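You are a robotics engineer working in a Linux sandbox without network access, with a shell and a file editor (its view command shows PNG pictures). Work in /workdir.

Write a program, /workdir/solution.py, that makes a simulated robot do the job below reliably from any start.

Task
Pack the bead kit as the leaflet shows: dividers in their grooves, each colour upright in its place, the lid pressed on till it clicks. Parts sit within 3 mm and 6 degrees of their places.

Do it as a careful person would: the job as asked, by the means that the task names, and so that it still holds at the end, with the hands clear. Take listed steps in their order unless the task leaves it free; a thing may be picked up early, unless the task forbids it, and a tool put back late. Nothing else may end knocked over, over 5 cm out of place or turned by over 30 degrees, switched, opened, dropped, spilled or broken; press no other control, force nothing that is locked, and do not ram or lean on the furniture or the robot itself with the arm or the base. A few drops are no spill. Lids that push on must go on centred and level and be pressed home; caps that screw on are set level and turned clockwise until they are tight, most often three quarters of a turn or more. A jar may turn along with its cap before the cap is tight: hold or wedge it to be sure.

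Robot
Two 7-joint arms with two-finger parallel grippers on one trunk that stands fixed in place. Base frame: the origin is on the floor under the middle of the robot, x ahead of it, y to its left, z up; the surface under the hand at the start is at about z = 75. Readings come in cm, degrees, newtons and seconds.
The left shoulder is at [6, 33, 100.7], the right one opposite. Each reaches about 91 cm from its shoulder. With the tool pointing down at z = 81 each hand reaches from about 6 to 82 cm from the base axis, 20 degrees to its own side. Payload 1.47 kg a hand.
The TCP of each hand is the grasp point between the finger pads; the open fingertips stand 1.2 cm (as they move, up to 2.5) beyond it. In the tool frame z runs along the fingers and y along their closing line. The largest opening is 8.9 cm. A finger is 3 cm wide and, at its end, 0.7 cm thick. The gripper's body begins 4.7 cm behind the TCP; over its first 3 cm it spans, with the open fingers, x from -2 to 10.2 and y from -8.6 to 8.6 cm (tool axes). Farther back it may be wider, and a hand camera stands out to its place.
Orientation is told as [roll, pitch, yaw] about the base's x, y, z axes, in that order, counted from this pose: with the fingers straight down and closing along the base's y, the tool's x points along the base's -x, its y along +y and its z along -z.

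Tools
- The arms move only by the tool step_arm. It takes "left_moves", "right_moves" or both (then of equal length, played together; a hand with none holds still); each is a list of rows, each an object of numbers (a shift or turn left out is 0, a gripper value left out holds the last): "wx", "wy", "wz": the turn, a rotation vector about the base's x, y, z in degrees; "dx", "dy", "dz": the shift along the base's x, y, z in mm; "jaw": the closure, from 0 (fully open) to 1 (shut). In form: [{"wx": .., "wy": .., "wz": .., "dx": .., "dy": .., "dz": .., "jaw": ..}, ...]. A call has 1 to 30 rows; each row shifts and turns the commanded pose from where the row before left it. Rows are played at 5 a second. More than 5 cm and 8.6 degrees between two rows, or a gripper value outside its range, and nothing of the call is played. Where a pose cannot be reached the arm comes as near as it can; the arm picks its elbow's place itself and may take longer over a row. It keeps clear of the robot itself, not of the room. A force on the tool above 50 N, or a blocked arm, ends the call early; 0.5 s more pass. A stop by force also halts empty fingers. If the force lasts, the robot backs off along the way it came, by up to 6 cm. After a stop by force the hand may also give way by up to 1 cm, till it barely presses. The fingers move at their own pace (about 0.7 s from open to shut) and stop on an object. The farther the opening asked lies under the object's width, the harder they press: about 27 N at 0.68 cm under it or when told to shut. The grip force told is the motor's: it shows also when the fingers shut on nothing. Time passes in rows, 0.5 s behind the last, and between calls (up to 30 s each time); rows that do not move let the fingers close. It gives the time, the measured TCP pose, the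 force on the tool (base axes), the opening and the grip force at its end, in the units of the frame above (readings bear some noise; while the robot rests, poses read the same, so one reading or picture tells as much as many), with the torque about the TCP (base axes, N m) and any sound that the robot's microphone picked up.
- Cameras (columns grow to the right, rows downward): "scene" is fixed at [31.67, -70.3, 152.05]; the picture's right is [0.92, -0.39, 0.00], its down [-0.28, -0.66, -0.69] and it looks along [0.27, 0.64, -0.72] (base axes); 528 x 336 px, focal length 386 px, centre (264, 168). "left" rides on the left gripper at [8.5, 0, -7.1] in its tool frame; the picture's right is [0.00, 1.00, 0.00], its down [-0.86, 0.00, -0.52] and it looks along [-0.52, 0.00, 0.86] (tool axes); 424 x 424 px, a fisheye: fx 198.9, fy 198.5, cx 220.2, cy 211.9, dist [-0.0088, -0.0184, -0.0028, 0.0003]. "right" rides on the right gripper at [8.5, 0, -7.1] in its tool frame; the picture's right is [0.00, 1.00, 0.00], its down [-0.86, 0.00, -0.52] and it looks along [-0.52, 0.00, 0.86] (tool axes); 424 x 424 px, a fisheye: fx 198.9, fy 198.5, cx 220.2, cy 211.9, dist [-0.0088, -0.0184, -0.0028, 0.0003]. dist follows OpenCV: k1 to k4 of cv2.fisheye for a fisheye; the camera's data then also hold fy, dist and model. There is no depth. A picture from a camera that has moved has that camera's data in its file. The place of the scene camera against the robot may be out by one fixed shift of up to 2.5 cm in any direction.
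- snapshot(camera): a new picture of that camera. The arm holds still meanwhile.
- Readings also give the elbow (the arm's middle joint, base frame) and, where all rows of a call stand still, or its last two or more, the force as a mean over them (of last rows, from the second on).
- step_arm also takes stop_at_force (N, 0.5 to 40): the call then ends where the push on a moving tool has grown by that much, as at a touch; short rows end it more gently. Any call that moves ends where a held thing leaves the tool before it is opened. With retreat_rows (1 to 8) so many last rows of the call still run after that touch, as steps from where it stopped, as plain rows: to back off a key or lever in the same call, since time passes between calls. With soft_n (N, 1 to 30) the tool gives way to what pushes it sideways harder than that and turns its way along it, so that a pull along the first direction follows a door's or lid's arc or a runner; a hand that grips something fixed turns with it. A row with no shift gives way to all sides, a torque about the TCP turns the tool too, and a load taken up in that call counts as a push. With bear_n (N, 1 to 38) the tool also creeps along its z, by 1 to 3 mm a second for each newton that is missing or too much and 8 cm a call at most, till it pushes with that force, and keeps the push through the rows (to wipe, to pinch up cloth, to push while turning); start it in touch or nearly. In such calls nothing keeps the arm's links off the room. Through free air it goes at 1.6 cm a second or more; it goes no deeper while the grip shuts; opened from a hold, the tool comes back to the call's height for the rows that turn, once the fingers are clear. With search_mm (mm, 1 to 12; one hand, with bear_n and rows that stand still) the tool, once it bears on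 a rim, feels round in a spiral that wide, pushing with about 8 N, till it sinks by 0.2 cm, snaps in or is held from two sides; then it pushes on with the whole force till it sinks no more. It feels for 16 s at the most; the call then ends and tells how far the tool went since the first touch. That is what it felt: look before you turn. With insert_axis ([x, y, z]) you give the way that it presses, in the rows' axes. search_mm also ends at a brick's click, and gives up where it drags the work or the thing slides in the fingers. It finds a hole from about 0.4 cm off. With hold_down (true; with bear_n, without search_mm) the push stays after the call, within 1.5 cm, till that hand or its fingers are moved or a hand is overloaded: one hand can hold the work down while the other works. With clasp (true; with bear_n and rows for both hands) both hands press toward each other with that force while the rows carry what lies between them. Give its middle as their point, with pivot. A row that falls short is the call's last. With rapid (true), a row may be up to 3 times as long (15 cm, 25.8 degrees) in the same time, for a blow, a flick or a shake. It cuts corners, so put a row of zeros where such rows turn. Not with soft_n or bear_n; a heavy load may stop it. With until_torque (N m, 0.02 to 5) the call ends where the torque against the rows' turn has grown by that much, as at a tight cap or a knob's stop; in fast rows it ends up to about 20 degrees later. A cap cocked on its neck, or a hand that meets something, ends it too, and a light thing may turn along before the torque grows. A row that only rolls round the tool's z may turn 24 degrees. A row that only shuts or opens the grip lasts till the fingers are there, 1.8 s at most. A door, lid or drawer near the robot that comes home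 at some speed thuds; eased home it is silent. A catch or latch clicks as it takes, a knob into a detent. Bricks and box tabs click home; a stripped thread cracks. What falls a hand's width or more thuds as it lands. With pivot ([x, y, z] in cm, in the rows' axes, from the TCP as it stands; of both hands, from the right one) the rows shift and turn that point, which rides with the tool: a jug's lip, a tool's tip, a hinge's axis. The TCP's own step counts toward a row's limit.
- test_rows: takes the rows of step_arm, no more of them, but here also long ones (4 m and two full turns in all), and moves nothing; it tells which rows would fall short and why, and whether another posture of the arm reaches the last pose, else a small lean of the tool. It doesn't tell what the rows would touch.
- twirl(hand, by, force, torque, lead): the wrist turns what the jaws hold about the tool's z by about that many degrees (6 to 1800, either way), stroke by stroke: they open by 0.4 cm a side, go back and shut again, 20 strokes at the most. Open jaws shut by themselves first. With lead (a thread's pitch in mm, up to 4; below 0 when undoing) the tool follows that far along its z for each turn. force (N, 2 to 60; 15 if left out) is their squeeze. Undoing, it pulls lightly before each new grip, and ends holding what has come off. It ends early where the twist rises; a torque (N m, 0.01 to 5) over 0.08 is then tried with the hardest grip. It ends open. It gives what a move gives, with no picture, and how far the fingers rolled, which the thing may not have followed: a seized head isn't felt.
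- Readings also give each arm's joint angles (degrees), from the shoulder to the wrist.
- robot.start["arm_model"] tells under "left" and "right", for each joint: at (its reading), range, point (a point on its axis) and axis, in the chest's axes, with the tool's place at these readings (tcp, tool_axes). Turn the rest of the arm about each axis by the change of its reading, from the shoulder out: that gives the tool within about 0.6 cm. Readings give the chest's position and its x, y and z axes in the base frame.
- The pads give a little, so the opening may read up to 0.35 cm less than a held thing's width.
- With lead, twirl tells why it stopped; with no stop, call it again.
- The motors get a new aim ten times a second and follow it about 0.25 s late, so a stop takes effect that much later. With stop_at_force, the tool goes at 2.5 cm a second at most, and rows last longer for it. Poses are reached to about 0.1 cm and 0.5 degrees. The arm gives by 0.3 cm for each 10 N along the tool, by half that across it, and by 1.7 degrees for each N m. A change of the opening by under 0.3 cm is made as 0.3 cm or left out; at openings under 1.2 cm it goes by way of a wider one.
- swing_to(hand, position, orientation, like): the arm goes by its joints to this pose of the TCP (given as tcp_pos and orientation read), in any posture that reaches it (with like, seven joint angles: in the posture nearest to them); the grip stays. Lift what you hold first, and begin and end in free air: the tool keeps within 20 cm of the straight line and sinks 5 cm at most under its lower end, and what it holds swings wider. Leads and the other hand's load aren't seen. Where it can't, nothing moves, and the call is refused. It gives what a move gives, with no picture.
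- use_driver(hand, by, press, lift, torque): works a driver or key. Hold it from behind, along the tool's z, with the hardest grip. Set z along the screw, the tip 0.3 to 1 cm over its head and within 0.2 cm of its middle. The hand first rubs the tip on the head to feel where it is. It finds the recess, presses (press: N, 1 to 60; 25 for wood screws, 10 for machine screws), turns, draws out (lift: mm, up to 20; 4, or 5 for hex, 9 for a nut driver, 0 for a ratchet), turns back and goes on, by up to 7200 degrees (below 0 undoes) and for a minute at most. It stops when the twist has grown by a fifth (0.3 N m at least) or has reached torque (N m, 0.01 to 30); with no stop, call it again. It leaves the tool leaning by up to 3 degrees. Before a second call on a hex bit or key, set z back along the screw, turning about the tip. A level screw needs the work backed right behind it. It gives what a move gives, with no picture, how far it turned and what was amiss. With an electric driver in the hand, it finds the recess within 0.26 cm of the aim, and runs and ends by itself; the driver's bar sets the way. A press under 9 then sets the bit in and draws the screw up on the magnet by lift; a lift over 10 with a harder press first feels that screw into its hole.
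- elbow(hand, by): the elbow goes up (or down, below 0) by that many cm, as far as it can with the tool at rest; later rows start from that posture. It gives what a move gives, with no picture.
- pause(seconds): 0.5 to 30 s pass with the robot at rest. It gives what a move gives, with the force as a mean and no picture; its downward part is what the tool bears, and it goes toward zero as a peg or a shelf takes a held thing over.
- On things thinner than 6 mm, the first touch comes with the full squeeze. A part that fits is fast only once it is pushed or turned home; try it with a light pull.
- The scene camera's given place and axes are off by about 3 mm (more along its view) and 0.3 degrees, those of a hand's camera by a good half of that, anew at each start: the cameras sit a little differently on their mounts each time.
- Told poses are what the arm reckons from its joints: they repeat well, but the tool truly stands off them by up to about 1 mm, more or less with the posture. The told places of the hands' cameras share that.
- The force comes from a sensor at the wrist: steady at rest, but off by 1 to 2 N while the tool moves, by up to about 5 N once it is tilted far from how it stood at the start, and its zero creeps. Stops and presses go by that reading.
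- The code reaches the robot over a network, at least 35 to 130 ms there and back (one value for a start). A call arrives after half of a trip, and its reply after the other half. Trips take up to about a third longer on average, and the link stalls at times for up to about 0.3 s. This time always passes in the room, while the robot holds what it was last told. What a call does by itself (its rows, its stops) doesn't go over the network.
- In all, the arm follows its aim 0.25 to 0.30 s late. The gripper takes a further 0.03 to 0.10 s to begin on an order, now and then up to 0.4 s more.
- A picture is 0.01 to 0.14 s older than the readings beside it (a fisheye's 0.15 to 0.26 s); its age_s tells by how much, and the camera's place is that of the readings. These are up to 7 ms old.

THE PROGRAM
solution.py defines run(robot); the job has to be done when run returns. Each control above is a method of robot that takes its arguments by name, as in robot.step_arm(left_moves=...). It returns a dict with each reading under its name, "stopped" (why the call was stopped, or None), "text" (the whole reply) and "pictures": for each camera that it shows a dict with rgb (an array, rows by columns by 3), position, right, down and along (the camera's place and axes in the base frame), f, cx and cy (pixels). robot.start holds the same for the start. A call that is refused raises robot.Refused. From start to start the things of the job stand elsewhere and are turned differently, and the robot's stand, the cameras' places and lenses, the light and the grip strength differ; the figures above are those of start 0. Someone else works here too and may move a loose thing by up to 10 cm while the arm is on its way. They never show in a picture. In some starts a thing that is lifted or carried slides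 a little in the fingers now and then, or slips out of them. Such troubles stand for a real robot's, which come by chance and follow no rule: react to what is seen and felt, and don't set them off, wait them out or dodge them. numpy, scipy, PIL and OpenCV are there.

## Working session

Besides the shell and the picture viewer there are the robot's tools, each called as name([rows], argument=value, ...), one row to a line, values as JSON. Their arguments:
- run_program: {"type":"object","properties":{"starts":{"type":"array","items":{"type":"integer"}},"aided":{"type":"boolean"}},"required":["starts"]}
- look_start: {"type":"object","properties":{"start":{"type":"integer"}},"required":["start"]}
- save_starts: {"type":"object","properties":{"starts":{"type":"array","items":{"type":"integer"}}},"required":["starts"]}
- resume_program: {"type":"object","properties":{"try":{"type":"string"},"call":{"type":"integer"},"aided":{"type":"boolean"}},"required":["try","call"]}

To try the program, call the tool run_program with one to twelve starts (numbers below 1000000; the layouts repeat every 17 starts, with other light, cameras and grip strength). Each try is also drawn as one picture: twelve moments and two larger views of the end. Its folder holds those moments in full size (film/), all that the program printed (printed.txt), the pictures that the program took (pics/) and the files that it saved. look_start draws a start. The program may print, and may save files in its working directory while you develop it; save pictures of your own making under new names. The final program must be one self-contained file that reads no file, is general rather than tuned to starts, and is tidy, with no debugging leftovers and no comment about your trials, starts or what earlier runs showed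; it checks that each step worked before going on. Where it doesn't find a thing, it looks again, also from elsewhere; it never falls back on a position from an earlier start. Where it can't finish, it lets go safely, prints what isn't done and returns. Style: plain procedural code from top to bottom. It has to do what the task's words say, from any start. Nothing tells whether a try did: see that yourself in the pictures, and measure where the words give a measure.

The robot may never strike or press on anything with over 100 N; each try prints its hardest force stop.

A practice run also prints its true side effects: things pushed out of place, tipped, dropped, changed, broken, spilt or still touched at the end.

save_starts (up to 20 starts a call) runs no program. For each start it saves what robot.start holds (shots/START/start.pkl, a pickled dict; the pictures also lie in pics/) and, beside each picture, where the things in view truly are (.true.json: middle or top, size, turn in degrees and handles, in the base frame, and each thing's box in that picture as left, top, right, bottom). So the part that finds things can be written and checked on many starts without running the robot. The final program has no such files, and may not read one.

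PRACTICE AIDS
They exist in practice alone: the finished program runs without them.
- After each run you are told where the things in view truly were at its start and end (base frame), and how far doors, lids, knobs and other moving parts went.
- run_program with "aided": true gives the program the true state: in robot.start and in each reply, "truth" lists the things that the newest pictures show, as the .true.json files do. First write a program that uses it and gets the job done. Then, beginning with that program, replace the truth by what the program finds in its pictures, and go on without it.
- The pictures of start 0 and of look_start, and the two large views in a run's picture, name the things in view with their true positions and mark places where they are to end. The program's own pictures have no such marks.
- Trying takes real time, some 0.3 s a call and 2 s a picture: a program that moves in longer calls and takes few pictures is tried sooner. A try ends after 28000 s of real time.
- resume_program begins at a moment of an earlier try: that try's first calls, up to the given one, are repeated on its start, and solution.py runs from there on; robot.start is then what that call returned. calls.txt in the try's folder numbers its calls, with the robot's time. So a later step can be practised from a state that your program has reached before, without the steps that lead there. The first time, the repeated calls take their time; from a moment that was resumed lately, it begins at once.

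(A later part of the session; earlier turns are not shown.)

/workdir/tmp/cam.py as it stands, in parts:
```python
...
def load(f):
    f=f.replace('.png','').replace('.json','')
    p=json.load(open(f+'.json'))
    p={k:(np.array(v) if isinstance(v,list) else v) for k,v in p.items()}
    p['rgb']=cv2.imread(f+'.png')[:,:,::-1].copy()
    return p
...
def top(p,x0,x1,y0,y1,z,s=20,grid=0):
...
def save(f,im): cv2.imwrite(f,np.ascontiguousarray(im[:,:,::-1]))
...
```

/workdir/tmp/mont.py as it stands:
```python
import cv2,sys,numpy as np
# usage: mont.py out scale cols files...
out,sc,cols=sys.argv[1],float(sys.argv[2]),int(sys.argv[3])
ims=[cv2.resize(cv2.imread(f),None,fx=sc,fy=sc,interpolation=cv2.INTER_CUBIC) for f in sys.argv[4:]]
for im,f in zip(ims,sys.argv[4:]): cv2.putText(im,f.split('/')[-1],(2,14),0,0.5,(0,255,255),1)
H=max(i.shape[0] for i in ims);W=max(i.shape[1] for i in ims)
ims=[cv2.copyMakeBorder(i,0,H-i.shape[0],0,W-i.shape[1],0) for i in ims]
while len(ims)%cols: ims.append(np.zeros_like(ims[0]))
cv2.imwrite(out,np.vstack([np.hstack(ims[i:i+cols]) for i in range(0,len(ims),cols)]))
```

run_program(starts=[1], aided=true)

```text
start 1: the program ran to its end; ended at 48 s after 55 calls; force stops 0; side effects: none; picture: runs/004_start1/film.png
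truly, at the start (base frame, cm): long divider middle [63.5, -10.0, 77.2], turned -90.0 degrees; short divider middle [57.0, 8.5, 77.2], turned 0.0 degrees; short divider middle [57.0, 12.5, 77.2], turned 0.0 degrees; short divider middle [57.0, 16.5, 77.2], turned 0.0 degrees; short divider middle [57.0, 20.5, 77.2], turned 0.0 degrees; pony bead pack middle [40.1, -35.3, 77.7], turned -19.0 degrees; pony bead pack middle [34.7, 8.1, 77.7], turned -96.0 degrees; pony bead pack middle [48.8, -30.1, 77.7], turned 10.0 degrees; pony bead pack middle [55.1, 29.3, 76.6], turned -179.0 degrees; elastic cord reel middle [45.0, -41.3, 77.7], turned -145.0 degrees; elastic cord reel middle [48.6, 16.4, 77.7], turned -162.0 degrees; pony bead pack middle [42.8, 21.9, 77.7], turned 164.0 degrees; pony bead pack middle [40.2, -28.0, 77.7], turned 63.0 degrees; pony bead pack middle [63.4, -44.4, 77.7], turned 20.0 degrees; pony bead pack middle [66.3, -32.6, 77.7], turned -58.0 degrees; bead kit lid middle [40.8, -10.0, 78.0], turned -90.0 degrees
truly, at the end (base frame, cm): long divider middle [63.5, -10.0, 77.2], turned -90.0 degrees; short divider middle [57.0, 8.5, 77.2], turned 0.0 degrees; short divider middle [57.0, 12.5, 77.2], turned 0.0 degrees; short divider middle [57.0, 16.5, 77.2], turned 0.0 degrees; short divider middle [57.0, 20.5, 77.2], turned 0.0 degrees; pony bead pack middle [40.1, -35.3, 77.7], turned -19.0 degrees; pony bead pack middle [34.7, 8.1, 77.7], turned -96.0 degrees; pony bead pack middle [48.8, -30.1, 77.7], turned 10.0 degrees; pony bead pack middle [55.1, 29.3, 76.6], turned -179.0 degrees; elastic cord reel middle [45.0, -41.3, 77.7], turned -145.0 degrees; elastic cord reel middle [48.6, 16.4, 77.7], turned -162.0 degrees; pony bead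 pack middle [42.8, 21.9, 77.7], turned 164.0 degrees; pony bead pack middle [40.2, -28.0, 77.7], turned 63.0 degrees; pony bead pack middle [63.4, -44.4, 77.7], turned 20.0 degrees; pony bead pack middle [66.3, -32.6, 77.7], turned -58.0 degrees; bead kit lid middle [40.8, -10.0, 78.0], turned -90.0 degrees
2: r [55.01, -36.96, 78.68] [0.0, 0.0, 0.0] F [0.3, 0.1, 0.2] M [-0.03, 0.05, 0.0] op 3.6 0.2 t 38.2  []
 rel {'dz': 1} x1: r [54.99, -36.96, 78.76] [0.0, 0.0, 0.0] F [0.2, 0.2, 0.1] M [-0.02, 0.04, 0.0] op 3.6 0.0 t 39.0  []
 rel {'dz': 10} x1: r [54.95, -36.95, 79.74] [0.0, -0.1, 0.0] F [0.1, -0.1, 0.0] M [0.01, 0.02, -0.01] op 3.6 0.1 t 39.8  []
 go [55, -37, 90] (0, 0, 0): r [55.04, -36.98, 90.02] [-0.1, -0.1, 0.0] F [0.2, 0.1, -0.1] M [-0.02, 0.03, 0.0] op 8.87 0.0 t 41.1  []
 go [62.5, -17.35, 86.0] (0, -30, 0): r [62.54, -17.42, 86.07] [-0.1, -29.7, -0.1] F [0.1, 0.4, 0.0] M [-0.07, 0.03, -0.03] op 8.87 0.2 t 43.5  []
 go [61.5, -17.35, 83.5] (0, -40, 0): r [61.55, -17.31, 83.47] [0.2, -40.0, -0.2] F [0.2, 0.2, 0.1] M [-0.05, 0.04, -0.01] op 8.87 0.2 t 45.0  []
 go [61.5, -17.35, 90.0] (0, 0, 0): r [61.4, -17.39, 89.98] [0.3, 0.0, 0.2] F [0.0, 0.3, -0.4] M [-0.04, 0.0, -0.01] op 8.87 0.0 t 46.8  []
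45 every row is in reach ['stopped', 'text', 'every row is in reach', 'truth', 'pictures']
90 right hand would fall short: row 1 (row 1: joint 7 at its end (1 is at the shoulder); short by 0.0 cm and 39.0 degrees; another posture of the arm reaches the last pose) ['stopped', 'text', 'right hand would fall short', 'truth', 'pictures']
135 right hand would fall short: row 1 (row 1: joint 7 at its end (1 is at the shoulder); short by 0.0 cm and 84.0 degrees; another posture of the arm reaches the last pose) ['stopped', 'text', 'right hand would fall short', 'truth', 'pictures']
180 right hand would fall short: row 1 (row 1: joint 7 at its end (1 is at the shoulder); short by 0.0 cm and 129.0 degrees; another posture of the arm reaches the last pose) ['stopped', 'text', 'right hand would fall short', 'truth', 'pictures']
-45 every row is in reach ['stopped', 'text', 'every row is in reach', 'truth', 'pictures']
-90 every row is in reach ['stopped', 'text', 'every row is in reach', 'truth', 'pictures']
-135 every row is in reach ['stopped', 'text', 'every row is in reach', 'truth', 'pictures']
45 every row is in reach
90 every row is in reach
135 every row is in reach
180 every row is in reach
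-45 every row is in reach
-90 left hand would fall short: row 2 (row 2: joint 7 at its end (1 is at the shoulder); short by 0.0 cm and 39.0 degrees; another posture of the arm reaches the last pose)
-135 left hand would fall short: row 2 (row 2: joint 7 at its end (1 is at the shoulder); short by 0.0 cm and 84.0 degrees; another posture of the arm reaches the last pose)
```

```bash
cd /workdir; R=$(ls -d runs/* | tail -1); echo $R; grep -v -E "^(left_|chest|right_(elbow|joint))" $R/printed.txt | cut -c1-330; python3 tmp/mont.py tmp/a.png 2 2 $(ls $R/pics/*right.png | tail -2)
```

```text
runs/004_start1
 go [35, 38, 105] (0, 0, 0): l [35.26, 36.13, 104.83] [0.9, 0.4, 0.2] F [0.4, 0.0, -0.3] M [0.01, 0.04, 0.01] op 8.87 0.0 t 4.2 stopped in row 9 (left hand): the arm was blocked; the commanded pose is now the measured one []
 go [52, -38, 90] (0, 0, 0): r [51.98, -37.95, 89.97] [0.1, 0.1, 0.1] F [-0.1, 0.2, 0.2] M [-0.02, -0.02, 0.0] op 8.87 0.2 t 6.0  []
 rel {} x1: r [51.95, -37.99, 89.95] [0.0, 0.0, 0.0] F [-0.2, 0.0, -0.1] M [-0.01, -0.02, 0.0] op 8.87 0.1 t 6.8  []
 rel {} x1: r [51.96, -37.99, 89.96] [0.0, -0.1, 0.0] F [-0.1, 0.2, 0.0] M [-0.03, -0.01, 0.0] op 8.87 0.1 t 7.6  []
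 rel {} x3: r [51.96, -37.99, 89.96] [0.0, -0.1, 0.0] F [0.0, 0.0, -0.2] M [0.0, 0.0, 0.0] op 8.87 0.2 t 8.8  []
 rel {'dx': 0.5} x1: r [52.1, -37.97, 89.98] [0.0, 0.0, 0.0] F [-0.2, -0.1, 0.0] M [0.01, -0.03, 0.0] op 8.87 0.0 t 9.6  []
 rel {'dx': 0.5} x1: r [52.1, -37.95, 89.96] [0.0, 0.0, 0.0] F [0.1, 0.1, 0.0] M [-0.02, 0.02, 0.0] op 8.87 0.0 t 10.3  []
 rel {'dy': 0.3} x1: r [52.1, -37.95, 89.97] [0.0, 0.0, 0.0] F [0.1, 0.4, 0.1] M [-0.07, 0.01, 0.0] op 8.87 0.0 t 11.1  []
 rel {'dy': 0.3} x1: r [52.1, -37.95, 89.97] [0.0, 0.0, 0.0] F [-0.2, 0.2, 0.1] M [-0.03, -0.03, 0.0] op 8.87 0.1 t 11.9  []
 rel {'wz': 0.2} x1: r [52.1, -37.95, 89.97] [0.0, 0.0, 0.5] F [0.1, 0.1, -0.2] M [-0.01, 0.01, 0.0] op 8.87 0.1 t 12.7  []
 rel {'wz': 0.2} x1: r [52.1, -37.95, 89.97] [0.0, 0.0, 0.5] F [0.0, 0.3, 0.0] M [-0.04, -0.01, 0.0] op 8.87 0.0 t 13.5  []
 rel {'wz': -0.2} x1: r [52.1, -37.95, 89.97] [0.0, 0.0, 0.5] F [0.2, 0.0, 0.1] M [0.0, 0.03, 0.0] op 8.87 0.1 t 14.3  []
 rel {'dx': -0.5} x1: r [52.02, -37.89, 89.97] [0.0, 0.0, 0.5] F [0.0, 0.0, 0.0] M [-0.01, 0.0, 0.01] op 8.87 0.0 t 15.1  []
 rel {'dx': -0.5} x1: r [52.03, -37.89, 89.98] [0.0, 0.0, 0.5] F [-0.2, 0.0, -0.2] M [0.0, -0.03, 0.0] op 8.87 0.1 t 15.9  []
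 go [52, -38, 90] (0, 0, 0): r [51.95, -37.98, 89.97] [0.0, 0.0, 0.0] F [0.2, 0.2, 0.2] M [-0.02, 0.02, 0.0] op 8.87 0.0 t 16.6  []
 go [52, -38, 90] (0, 0, 0): r [52.05, -38.05, 89.98] [0.0, 0.0, 0.0] F [0.0, 0.2, -0.1] M [-0.02, 0.0, 0.0] op 8.87 0.0 t 17.4  []
 go [52, -38, 90] (0, 0, 0): r [51.97, -37.97, 90.07] [0.0, -0.1, 0.0] F [-0.1, 0.2, 0.3] M [-0.03, -0.01, 0.0] op 8.87 0.1 t 18.2  []
 rel {'jaw': 0.3} x1: r [51.97, -37.97, 90.06] [0.0, 0.0, 0.0] F [0.3, 0.2, 0.1] M [-0.03, 0.04, 0.0] op 6.21 0.1 t 19.2  []
 rel {'jaw': 0.5} x1: r [51.97, -37.97, 90.06] [0.0, 0.0, 0.0] F [0.0, 0.2, -0.1] M [-0.02, 0.0, 0.0] op 4.41 0.0 t 20.2  []
 rel {'jaw': 0.6} x1: r [51.97, -37.97, 90.06] [0.0, 0.0, 0.0] F [0.0, 0.1, 0.0] M [-0.02, 0.0, 0.0] op 3.6 0.1 t 21.2  []
 rel {'jaw': 0.7} x1: r [51.97, -37.97, 90.06] [0.0, 0.0, 0.0] F [0.1, 0.0, 0.1] M [0.0, 0.01, 0.0] op 2.67 0.1 t 22.2  []
 rel {'jaw': 0.8} x1: r [51.97, -37.97, 90.06] [0.0, 0.0, 0.0] F [0.1, 0.1, 0.1] M [-0.02, 0.01, 0.0] op 1.8 0.0 t 23.2  []
 rel {'jaw': 0.9} x1: r [51.97, -37.97, 90.06] [0.0, 0.0, 0.0] F [0.0, 0.1, 0.3] M [-0.01, 0.01, 0.0] op 0.81 0.0 t 24.1  []
 rel {'jaw': 1.0} x1: r [51.97, -37.97, 90.06] [0.0, 0.0, 0.0] F [0.1, 0.1, 0.3] M [-0.01, 0.02, 0.0] op 0.0 22.2 t 25.1  []
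 go [55, -37, 81] (0, 0, 0): r [55.01, -37.0, 80.95] [0.0, 0.0, 0.0] F [0.4, -0.1, -0.2] M [0.0, 0.06, 0.0] op 0.0 21.9 t 26.8  []
 rel {'dz': -2} x20: r [55.01, -37.07, 78.66] [0.0, 0.0, 0.0] F [0.1, 0.4, 0.8] M [-0.04, 0.06, 0.0] op 0.0 22.1 t 30.1 stopped in row 14 (right hand): the force on the tool changed by as much as was asked; the commanded pose now lies on the row's line, as far along as the tool got []
time_s: 30.1
right_tcp_pos: [55.01, -37.07, 78.66]
right_orientation: [0.0, 0.0, 0.0]
right_wrist_force: [0.1, 0.4, 0.8]
right_moment: [-0.04, 0.06, 0.0]
right_opening: 0.0
right_grip_force: 22.1
right joints allow a turn about the tool's z of: [350.0, -30.0]
hardest press of base, trunk or arm so far: 129 N
stops so far: 1
stopped in row 14 (right hand): the force on the tool changed by as much as was asked; the commanded pose now lies on the row's line, as far along as the tool got
 rel {} x2: r [55.01, -37.08, 78.66] [0.0, 0.0, 0.0] F [0.3, 0.3, 0.1] M [-0.05, 0.05, 0.0] op 0.0 22.5 t 31.1  []
 rel {'dz': 1} x1: r [55.01, -37.09, 78.8] [0.0, -0.1, 0.0] F [0.5, 0.1, 0.1] M [-0.02, 0.08, 0.0] op 0.0 21.8 t 31.9  []
 rel {'dz': 10} x1: r [54.99, -37.07, 79.73] [0.0, 0.0, 0.0] F [0.2, -0.1, -0.2] M [0.01, 0.03, 0.0] op 0.0 22.8 t 32.7  []
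 go [55, -37, 81] (0, 0, 0): r [55.03, -36.94, 81.06] [0.0, 0.0, 0.0] F [0.0, 0.3, -0.1] M [-0.04, -0.01, 0.0] op 3.6 0.0 t 33.9  []
 rel {'dz': -2} x20: r [55.01, -36.96, 78.68] [0.0, 0.0, 0.0] F [0.2, -0.2, 0.6] M [-0.01, 0.04, 0.0] op 3.6 0.1 t 37.2 stopped in row 14 (right hand): the force on the tool changed by as much as was asked; the commanded pose now lies on the row's line, as far along as the tool got []
time_s: 37.2
right_tcp_pos: [55.01, -36.96, 78.68]
right_orientation: [0.0, 0.0, 0.0]
right_wrist_force: [0.2, -0.2, 0.6]
right_moment: [-0.01, 0.04, 0.0]
right_opening: 3.6
right_grip_force: 0.1
right joints allow a turn about the tool's z of: [350.0, -30.0]
hardest press of base, trunk or arm so far: 129 N
stops so far: 1
stopped in row 14 (right hand): the force on the tool changed by as much as was asked; the commanded pose now lies on the row's line, as far along as the tool got
 rel {} x2: r [55.01, -36.96, 78.68] [0.0, 0.0, 0.0] F [0.3, 0.1, 0.2] M [-0.03, 0.05, 0.0] op 3.6 0.2 t 38.2  []
 rel {'dz': 1} x1: r [54.99, -36.96, 78.76] [0.0, 0.0, 0.0] F [0.2, 0.2, 0.1] M [-0.02, 0.04, 0.0] op 3.6 0.0 t 39.0  []
 rel {'dz': 10} x1: r [54.95, -36.95, 79.74] [0.0, -0.1, 0.0] F [0.1, -0.1, 0.0] M [0.01, 0.02, -0.01] op 3.6 0.1 t 39.8  []
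 go [55, -37, 90] (0, 0, 0): r [55.04, -36.98, 90.02] [-0.1, -0.1, 0.0] F [0.2, 0.1, -0.1] M [-0.02, 0.03, 0.0] op 8.87 0.0 t 41.1  []
 go [62.5, -17.35, 86.0] (0, -30, 0): r [62.54, -17.42, 86.07] [-0.1, -29.7, -0.1] F [0.1, 0.4, 0.0] M [-0.07, 0.03, -0.03] op 8.87 0.2 t 43.5  []
 go [61.5, -17.35, 83.5] (0, -40, 0): r [61.55, -17.31, 83.47] [0.2, -40.0, -0.2] F [0.2, 0.2, 0.1] M [-0.05, 0.04, -0.01] op 8.87 0.2 t 45.0  []
 go [61.5, -17.35, 90.0] (0, 0, 0): r [61.4, -17.39, 89.98] [0.3, 0.0, 0.2] F [0.0, 0.3, -0.4] M [-0.04, 0.0, -0.01] op 8.87 0.0 t 46.8  []
45 every row is in reach ['stopped', 'text', 'every row is in reach', 'truth', 'pictures']
90 right hand would fall short: row 1 (row 1: joint 7 at its end (1 is at the shoulder); short by 0.0 cm and 39.0 degrees; another posture of the arm reaches the last pose) ['stopped', 'text', 'right hand would fall short', 'truth', 'pictures']
135 right hand would fall short: row 1 (row 1: joint 7 at its end (1 is at the shoulder); short by 0.0 cm and 84.0 degrees; another posture of the arm reaches the last pose) ['stopped', 'text', 'right hand would fall short', 'truth', 'pictures']
180 right hand would fall short: row 1 (row 1: joint 7 at its end (1 is at the shoulder); short by 0.0 cm and 129.0 degrees; another posture of the arm reaches the last pose) ['stopped', 'text', 'right hand would fall short', 'truth', 'pictures']
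-45 every row is in reach ['stopped', 'text', 'every row is in reach', 'truth', 'pictures']
-90 every row is in reach ['stopped', 'text', 'every row is in reach', 'truth', 'pictures']
-135 every row is in reach ['stopped', 'text', 'every row is in reach', 'truth', 'pictures']
45 every row is in reach
90 every row is in reach
135 every row is in reach
180 every row is in reach
-45 every row is in reach
-90 left hand would fall short: row 2 (row 2: joint 7 at its end (1 is at the shoulder); short by 0.0 cm and 39.0 degrees; another posture of the arm reaches the last pose)
-135 left hand would fall short: row 2 (row 2: joint 7 at its end (1 is at the shoulder); short by 0.0 cm and 84.0 degrees; another posture of the arm reaches the last pose)
```

```bash
cd /workdir; R=runs/004_start1; ls $R/film; grep -E "^(left_|chest|right_(elbow|joint))" $R/printed.txt | head -12; python3 tmp/mont.py tmp/b.png 1.5 2 $(ls $R/film/* | sed -n '1p;3p') 
```

```text
00_0s.png
01_6s.png
02_6s.png
03_11s.png
04_17s.png
05_22s.png
06_22s.png
07_30s.png
08_37s.png
09_44s.png
10_44s.png
11_48s.png
left_tcp_pos: [35.25, 36.15, 104.83]
left_orientation: [0.9, 0.4, 0.2]
left_wrist_force: [0.0, -0.3, -0.2]
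left_moment: [0.05, -0.01, -0.01]
left_opening: 8.87
left_grip_force: 0.1
left_joint angles: [25.5, -40.0, -22.1, 135.0, -14.9, 83.5, -169.7]
left_elbow: [-6.8, 41.31, 126.31]
right_joint angles: [116.6, -40.6, -117.5, 120.1, -48.8, 50.1, -151.6]
right_elbow: [19.52, -49.59, 121.41]
chest position: [-0.01, -0.0, 100.69]
chest axes: [[1.0, 0.0, 0.0], [0.0, 1.0, 0.0], [0.0, 0.0, 1.0]]
```

View /workdir/tmp/b.png

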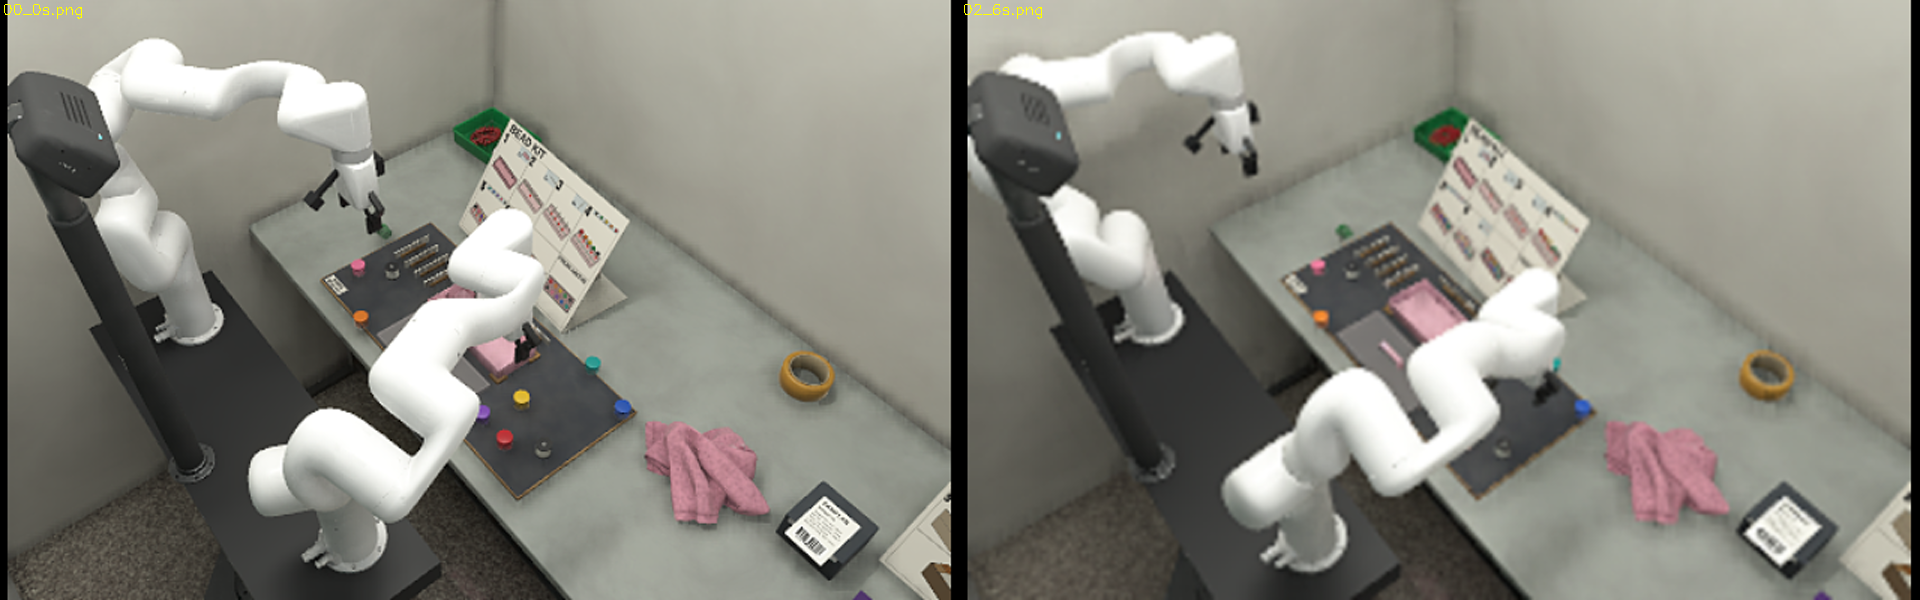

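View /workdir/tmp/a.png

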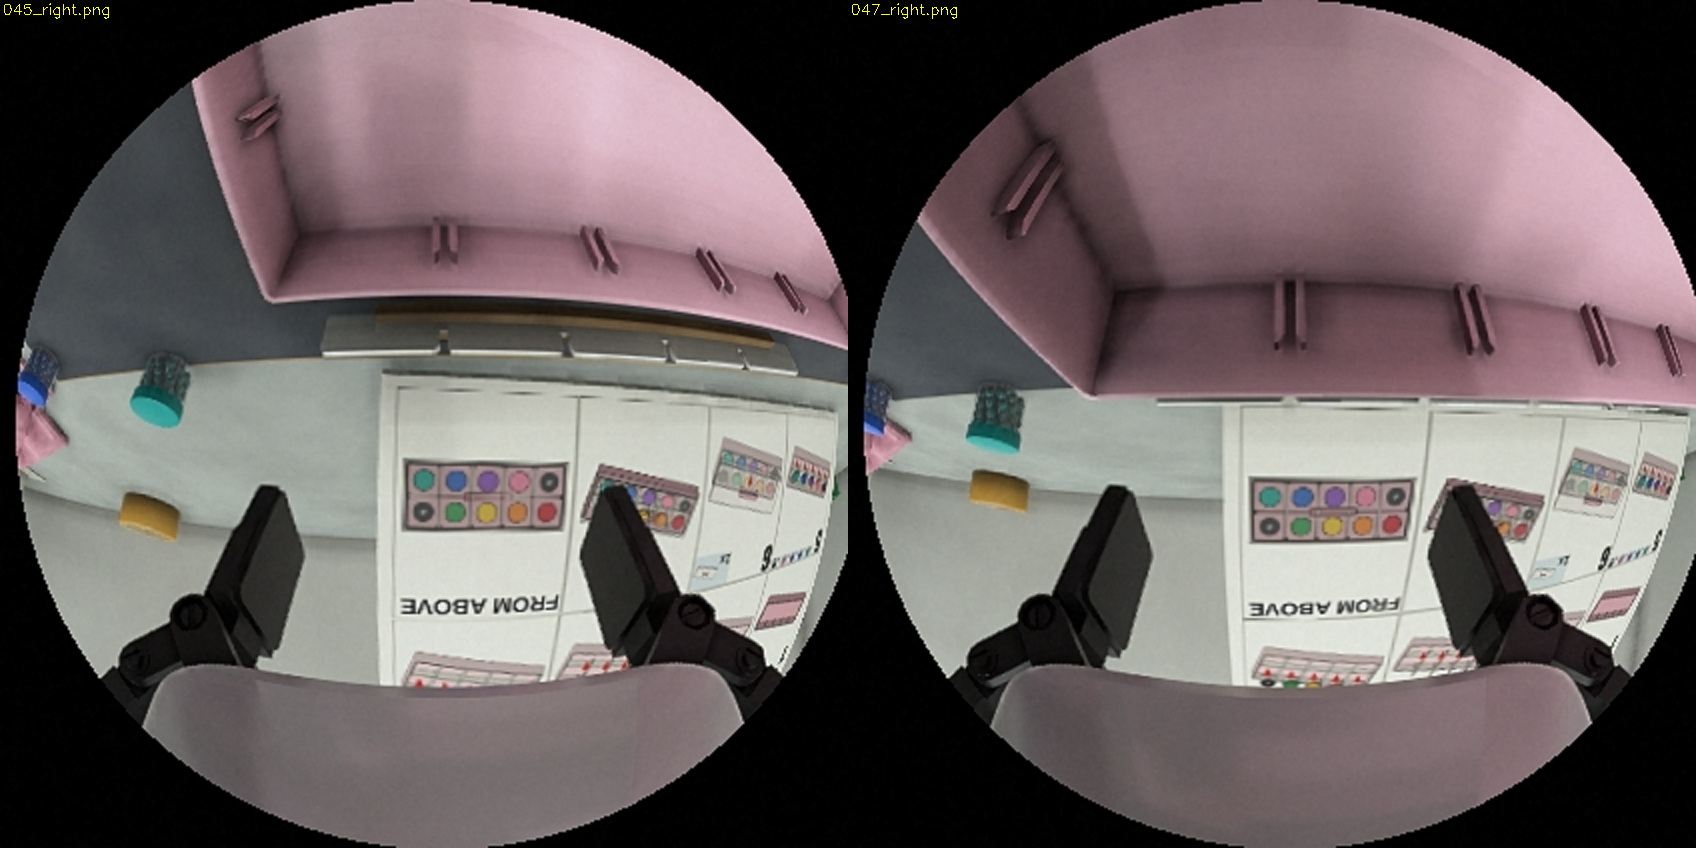

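```bash
cd /workdir/tmp; cat > lay.py <<'EOF'
import json
def things(i):
    th={}
    for c in ['scene','left','right']:
        for t in json.load(open(f'/workdir/shots/{i}/pics/000_{c}.true.json'))['things']:
            th[(t['name'],tuple(t['centre']))]=t
    return list(th.values())
def XY(i):
    return [t for t in things(i) if t['name']=='long divider'][0]['centre'][:2]
EOF
python3 -c "
from cam import *; from lay import *
out=[]
for i in (1,2,4,8):
    X,Y=XY(i)
    p=load(f'../shots/{i}/pics/000_scene')
    out.append(top(p,X-60,X+70,Y-70,Y+90,75,s=5,grid=10))
    print(i,X,Y)
save('a.png',np.vstack([np.hstack(out[:2]),np.hstack(out[2:])]))
"
```

```text
1 63.5 -10.0
2 63.5 5.0
4 58.5 -10.0
8 68.5 5.0
```

View /workdir/tmp/a.png

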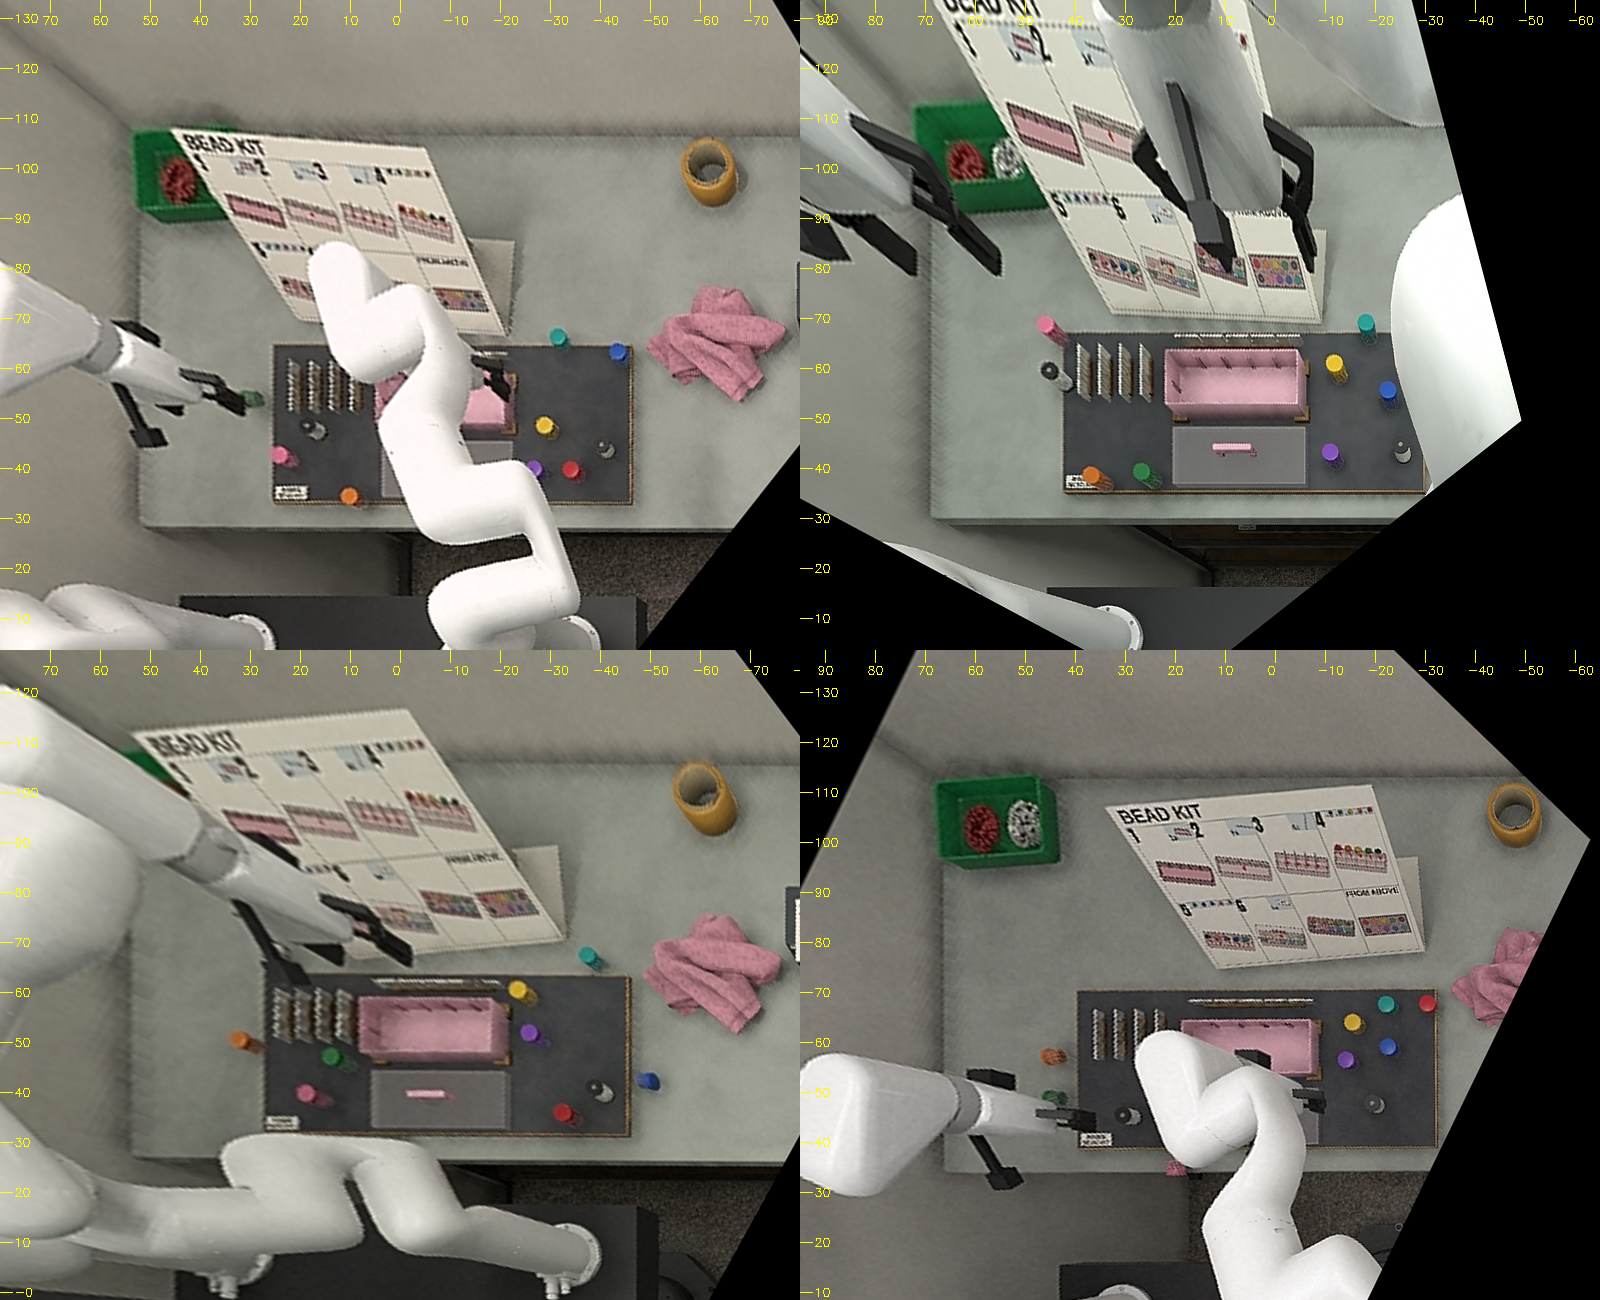

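```bash
cd /workdir
cat > tmp/base.py <<'EOF'
import numpy as np, pickle
from scipy.spatial.transform import Rotation as Rot
S = {}; CMD = {}
def call(name, **kw):
    r = getattr(S['robot'], name)(**kw)
    S.update({k: v for k, v in r.items()})
    return r
def pose(hand):
    return np.array(S[hand+'_tcp_pos']), Rot.from_euler('xyz', S[hand+'_orientation'], degrees=True)
def show(hand, tag=''):
    extra = [l for l in S['text'].split('\n') if not l.startswith(('left','right','chest','time','stopped','stops so'))]
    print(tag, hand[0], S[hand+'_tcp_pos'], S[hand+'_orientation'], 'F', S[hand+'_wrist_force'], 'M', S[hand+'_moment'], 'op', S[hand+'_opening'], S[hand+'_grip_force'], 'el', S[hand+'_elbow'][1], (S['stopped'] or '')[:60], extra or '')
def go(hand, pos, rpy=None, op=None, step=35, hold=1, tag='', **kw):
    p0, R0 = CMD[hand]
    R1 = R0 if rpy is None else rpy if isinstance(rpy, Rot) else Rot.from_euler('xyz', rpy, degrees=True)
    d = (np.array(pos)-p0)*10; w = (R1*R0.inv()).as_rotvec(degrees=True)
    n = int(max(1, np.ceil(np.linalg.norm(d)/step), np.ceil(np.linalg.norm(w)/8)))
    row = dict(dx=d[0]/n, dy=d[1]/n, dz=d[2]/n, wx=w[0]/n, wy=w[1]/n, wz=w[2]/n)
    if op is not None: row['jaw'] = max(0, 1-op/8.88)
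    r = call('step_arm', **{hand+'_moves': ([row]*n+[dict(dx=0)]*hold)[:30]}, **kw)
    CMD[hand] = pose(hand) if r['stopped'] or 'bear_n' in kw else (np.array(pos, float), R1)
    show(hand, '%s>%s' % (tag, np.round(pos,2).tolist()))
    return r
def by(hand, d, **kw):
    return go(hand, CMD[hand][0]+d, **kw)
def grip(hand, op):
    call('step_arm', **{hand+'_moves': [dict(jaw=max(0, 1-op/8.88)), dict(dx=0), dict(dx=0)]}); show(hand, 'grip %g' % op)
def snap(c):
    r = S['robot'].snapshot(camera=c)
    S['truth'] = r.get('truth')
    return r
def tr(name):
    print('   ', [(t['centre'], t['yaw'], t['tilt']) for t in S['truth'] if name in t['name']])
def init(robot):
    S.update(robot.start); S['robot'] = robot
    for h in ('left', 'right'): CMD[h] = pose(h)
EOF
cat tmp/base.py > solution.py; cat >> solution.py <<'EOF'
def run(robot):
    init(robot)
    X, Y = 63.5, -10
    h='right'
    go('left', (48, 27, 98))
    go(h, (X, Y, 88), (0,0,-90), op=1.8)
    go(h, (X, Y, 82), step=15); snap(h)
    go(h, (X, Y, 79.7), step=5, stop_at_force=4)
    snap(h)
    grip(h, 0)
    by(h, (0,0,1.0), step=2, hold=3)
    go(h, (X, Y, 85), step=10); snap(h); tr('long')
    go(h, (X-9.5, Y, 85), step=20); snap(h); tr('long')
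    go(h, (X-9.5, Y, 83.6), step=5); snap(h); tr('long')
    for z in (83.1, 82.5, 82, 81.5, 81, 80.5, 80.2):
        r = go(h, (X-9.5, Y, z), step=2, stop_at_force=6, hold=3)
        if r['stopped']: break
    snap(h); tr('long')
    for d in (0.1,0.1,0.1,-0.3,-0.1,-0.1,-0.1,0.3):
        by(h,(0,d,0),hold=3)
    for d in (0.1,0.1,-0.2,-0.1,-0.1,0.2):
        by(h,(d,0,0),hold=3)
    by(h,(0,0,-0.8), step=1, stop_at_force=20, hold=3)
    snap(h); tr('long')
    grip(h,1.8)
    by(h,(0,0,8)); snap(h); tr('long')
    go(h,(45,-30,95),(0,0,0))
    h='left'
    go(h,(X-6.5,Y+18.5,88),(0,0,0),op=1.8)
    go(h,(X-6.5,Y+18.5,82),step=15); snap(h)
    go(h,(X-6.5,Y+18.5,79.5),step=5, stop_at_force=4)
    grip(h,0)
    by(h, (0,0,1.0), step=2, hold=3)
    go(h,(X-6.5,Y+18.5,85),step=10); snap(h); tr('short')
    go(h,(X-9.5,Y+7.35,85),step=20); snap(h)
    go(h,(X-9.5,Y+7.35,83.5),step=5); snap(h)
    for z in (82.9, 82.3, 81.8, 81.3, 81.0):
        r = go(h, (X-9.5, Y+7.35, z), step=2, stop_at_force=6, hold=3)
        if r['stopped']: break
    snap(h); tr('short')
    for d in (0.1,0.1,-0.2,-0.1,-0.1,0.2):
        by(h,(0,d,0),hold=3)
    for d in (0.1,0.1,-0.2,-0.1,-0.1,0.2):
        by(h,(d,0,0),hold=3)
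    grip(h,1.8)
    snap(h); tr('short')
    by(h,(0,0,2)); grip(h,0)
    by(h,(0,0,-3), step=1.5, stop_at_force=20, hold=3)
    by(h,(0,0,6)); snap(h); tr('short')
EOF
```

```text
(no output)
```

run_program(starts=[1], aided=true)

```text
start 1: the program ran to its end; ended at 110 s after 79 calls; force stops 0; side effects: none; picture: runs/005_start1/film.png
truly, at the start (base frame, cm): long divider middle [63.5, -10.0, 77.2], turned -90.0 degrees; short divider middle [57.0, 8.5, 77.2], turned 0.0 degrees; short divider middle [57.0, 12.5, 77.2], turned 0.0 degrees; short divider middle [57.0, 16.5, 77.2], turned 0.0 degrees; short divider middle [57.0, 20.5, 77.2], turned 0.0 degrees; pony bead pack middle [40.1, -35.3, 77.7], turned -19.0 degrees; pony bead pack middle [34.7, 8.1, 77.7], turned -96.0 degrees; pony bead pack middle [48.8, -30.1, 77.7], turned 10.0 degrees; pony bead pack middle [55.1, 29.3, 76.6], turned -179.0 degrees; elastic cord reel middle [45.0, -41.3, 77.7], turned -145.0 degrees; elastic cord reel middle [48.6, 16.4, 77.7], turned -162.0 degrees; pony bead pack middle [42.8, 21.9, 77.7], turned 164.0 degrees; pony bead pack middle [40.2, -28.0, 77.7], turned 63.0 degrees; pony bead pack middle [63.4, -44.4, 77.7], turned 20.0 degrees; pony bead pack middle [66.3, -32.6, 77.7], turned -58.0 degrees; bead kit lid middle [40.8, -10.0, 78.0], turned -90.0 degrees
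truly, at the end (base frame, cm): long divider middle [54.0, -9.9, 77.6], turned -90.0 degrees; short divider middle [54.0, -2.6, 77.6], turned 0.0 degrees; short divider middle [57.0, 12.5, 77.2], turned 0.0 degrees; short divider middle [57.0, 16.5, 77.2], turned 0.0 degrees; short divider middle [57.0, 20.5, 77.2], turned 0.0 degrees; pony bead pack middle [40.1, -35.3, 77.7], turned -19.0 degrees; pony bead pack middle [34.7, 8.1, 77.7], turned -96.0 degrees; pony bead pack middle [48.8, -30.1, 77.7], turned 10.0 degrees; pony bead pack middle [55.1, 29.3, 76.6], turned -179.0 degrees; elastic cord reel middle [45.0, -41.3, 77.7], turned -145.0 degrees; elastic cord reel middle [48.6, 16.4, 77.7], turned -162.0 degrees; pony bead pack middle [42.8, 21.9, 77.7], turned 164.0 degrees; pony bead pack middle [40.2, -28.0, 77.7], turned 63.0 degrees; pony bead pack middle [63.4, -44.4, 77.7], turned 20.0 degrees; pony bead pack middle [66.3, -32.6, 77.7], turned -58.0 degrees; bead kit lid middle [40.8, -10.0, 78.0], turned -90.0 degrees
 op 0.23 24.7 el 19.4  
    [([54.0, -2.7, 78.8], 0.0, 0), ([57.0, 12.5, 77.2], 0.0, 0), ([57.0, 16.5, 77.2], 0.0, 0), ([57.0, 20.5, 77.2], 0.0, 0)]
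>[54.0, -2.55, 81.0] l [54.04, -2.61, 81.05] [-0.2, 0.1, 0.1] F [0.1, -1.9, 2.4] M [0.03, 0.02, 0.0] op 0.23 24.2 el 19.5  
>[54.0, -2.45, 81.0] l [54.01, -2.52, 81.05] [-0.2, 0.1, 0.1] F [0.3, -2.2, 2.5] M [0.03, 0.01, -0.01] op 0.23 24.9 el 19.5  
>[54.0, -2.65, 81.0] l [54.05, -2.54, 81.04] [0.0, 0.2, 0.1] F [-0.7, 0.5, 3.4] M [0.05, 0.0, -0.01] op 0.23 24.2 el 19.49  
>[54.0, -2.75, 81.0] l [54.08, -2.6, 81.04] [0.0, 0.2, 0.2] F [-0.3, 0.8, 3.3] M [0.06, 0.01, 0.01] op 0.23 24.3 el 19.4  
>[54.0, -2.85, 81.0] l [54.08, -2.62, 81.04] [0.1, 0.2, 0.2] F [-0.5, 1.3, 3.5] M [0.1, 0.03, -0.01] op 0.23 24.8 el 19.41  
>[54.0, -2.65, 81.0] l [54.06, -2.62, 81.04] [0.0, 0.1, 0.1] F [0.1, -0.3, 2.9] M [0.05, -0.01, -0.01] op 0.23 24.7 el 19.5  
>[54.1, -2.65, 81.0] l [54.09, -2.62, 81.04] [0.0, 0.3, 0.1] F [-1.6, 0.1, 3.4] M [0.05, 0.02, -0.01] op 0.23 24.5 el 19.51  
>[54.2, -2.65, 81.0] l [54.1, -2.62, 81.04] [0.0, 0.3, 0.1] F [-1.9, 0.1, 3.6] M [0.06, 0.03, -0.01] op 0.23 24.6 el 19.51  
>[54.0, -2.65, 81.0] l [54.08, -2.62, 81.04] [0.0, 0.1, 0.1] F [0.0, -0.3, 2.7] M [0.04, -0.02, -0.01] op 0.23 25.3 el 19.51  
>[53.9, -2.65, 81.0] l [53.98, -2.61, 81.05] [-0.1, 0.1, 0.1] F [0.5, -0.3, 2.7] M [0.05, -0.02, 0.0] op 0.23 24.6 el 19.49  
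>[53.8, -2.65, 81.0] l [53.9, -2.59, 81.05] [0.0, 0.1, 0.2] F [0.7, 0.0, 2.8] M [0.06, -0.03, 0.01] op 0.23 24.5 el 19.49  
>[54.0, -2.65, 81.0] l [53.99, -2.6, 81.04] [0.0, 0.2, 0.1] F [-0.1, 0.2, 3.1] M [0.05, 0.0, -0.01] op 0.23 25.0 el 19.49  
grip 1.8 l [54.05, -2.7, 81.1] [-0.1, 0.2, 0.1] F [0.0, -1.0, 3.6] M [0.0, 0.01, -0.01] op 1.77 0.0 el 19.52  
    [([54.0, -2.6, 77.6], 0.0, 0), ([57.0, 12.5, 77.2], 0.0, 0), ([57.0, 16.5, 77.2], 0.0, 0), ([57.0, 20.5, 77.2], 0.0, 0)]
>[54.0, -2.65, 83.0] l [54.06, -2.67, 83.02] [0.0, 0.2, 0.1] F [-0.1, -0.3, -0.1] M [0.04, -0.02, -0.01] op 1.8 0.0 el 19.9  
grip 0 l [54.06, -2.67, 83.02] [0.0, 0.2, 0.1] F [0.1, -0.3, -0.2] M [0.05, 0.02, -0.01] op 0.0 22.6 el 19.9  
>[54.0, -2.65, 80.0] l [54.13, -2.73, 80.99] [-0.2, 0.0, 0.1] F [-5.3, 3.7, 15.4] M [0.15, 0.17, -0.02] op 0.0 22.1 el 19.49  
>[54.0, -2.65, 86.0] l [54.07, -2.62, 85.99] [0.0, 0.2, 0.1] F [0.0, -0.2, -0.2] M [0.04, -0.01, 0.0] op 0.0 22.4 el 20.41  
    [([54.0, -2.6, 77.6], 0.0, 0), ([57.0, 12.5, 77.2], 0.0, 0), ([57.0, 16.5, 77.2], 0.0, 0), ([57.0, 20.5, 77.2], 0.0, 0)]
```

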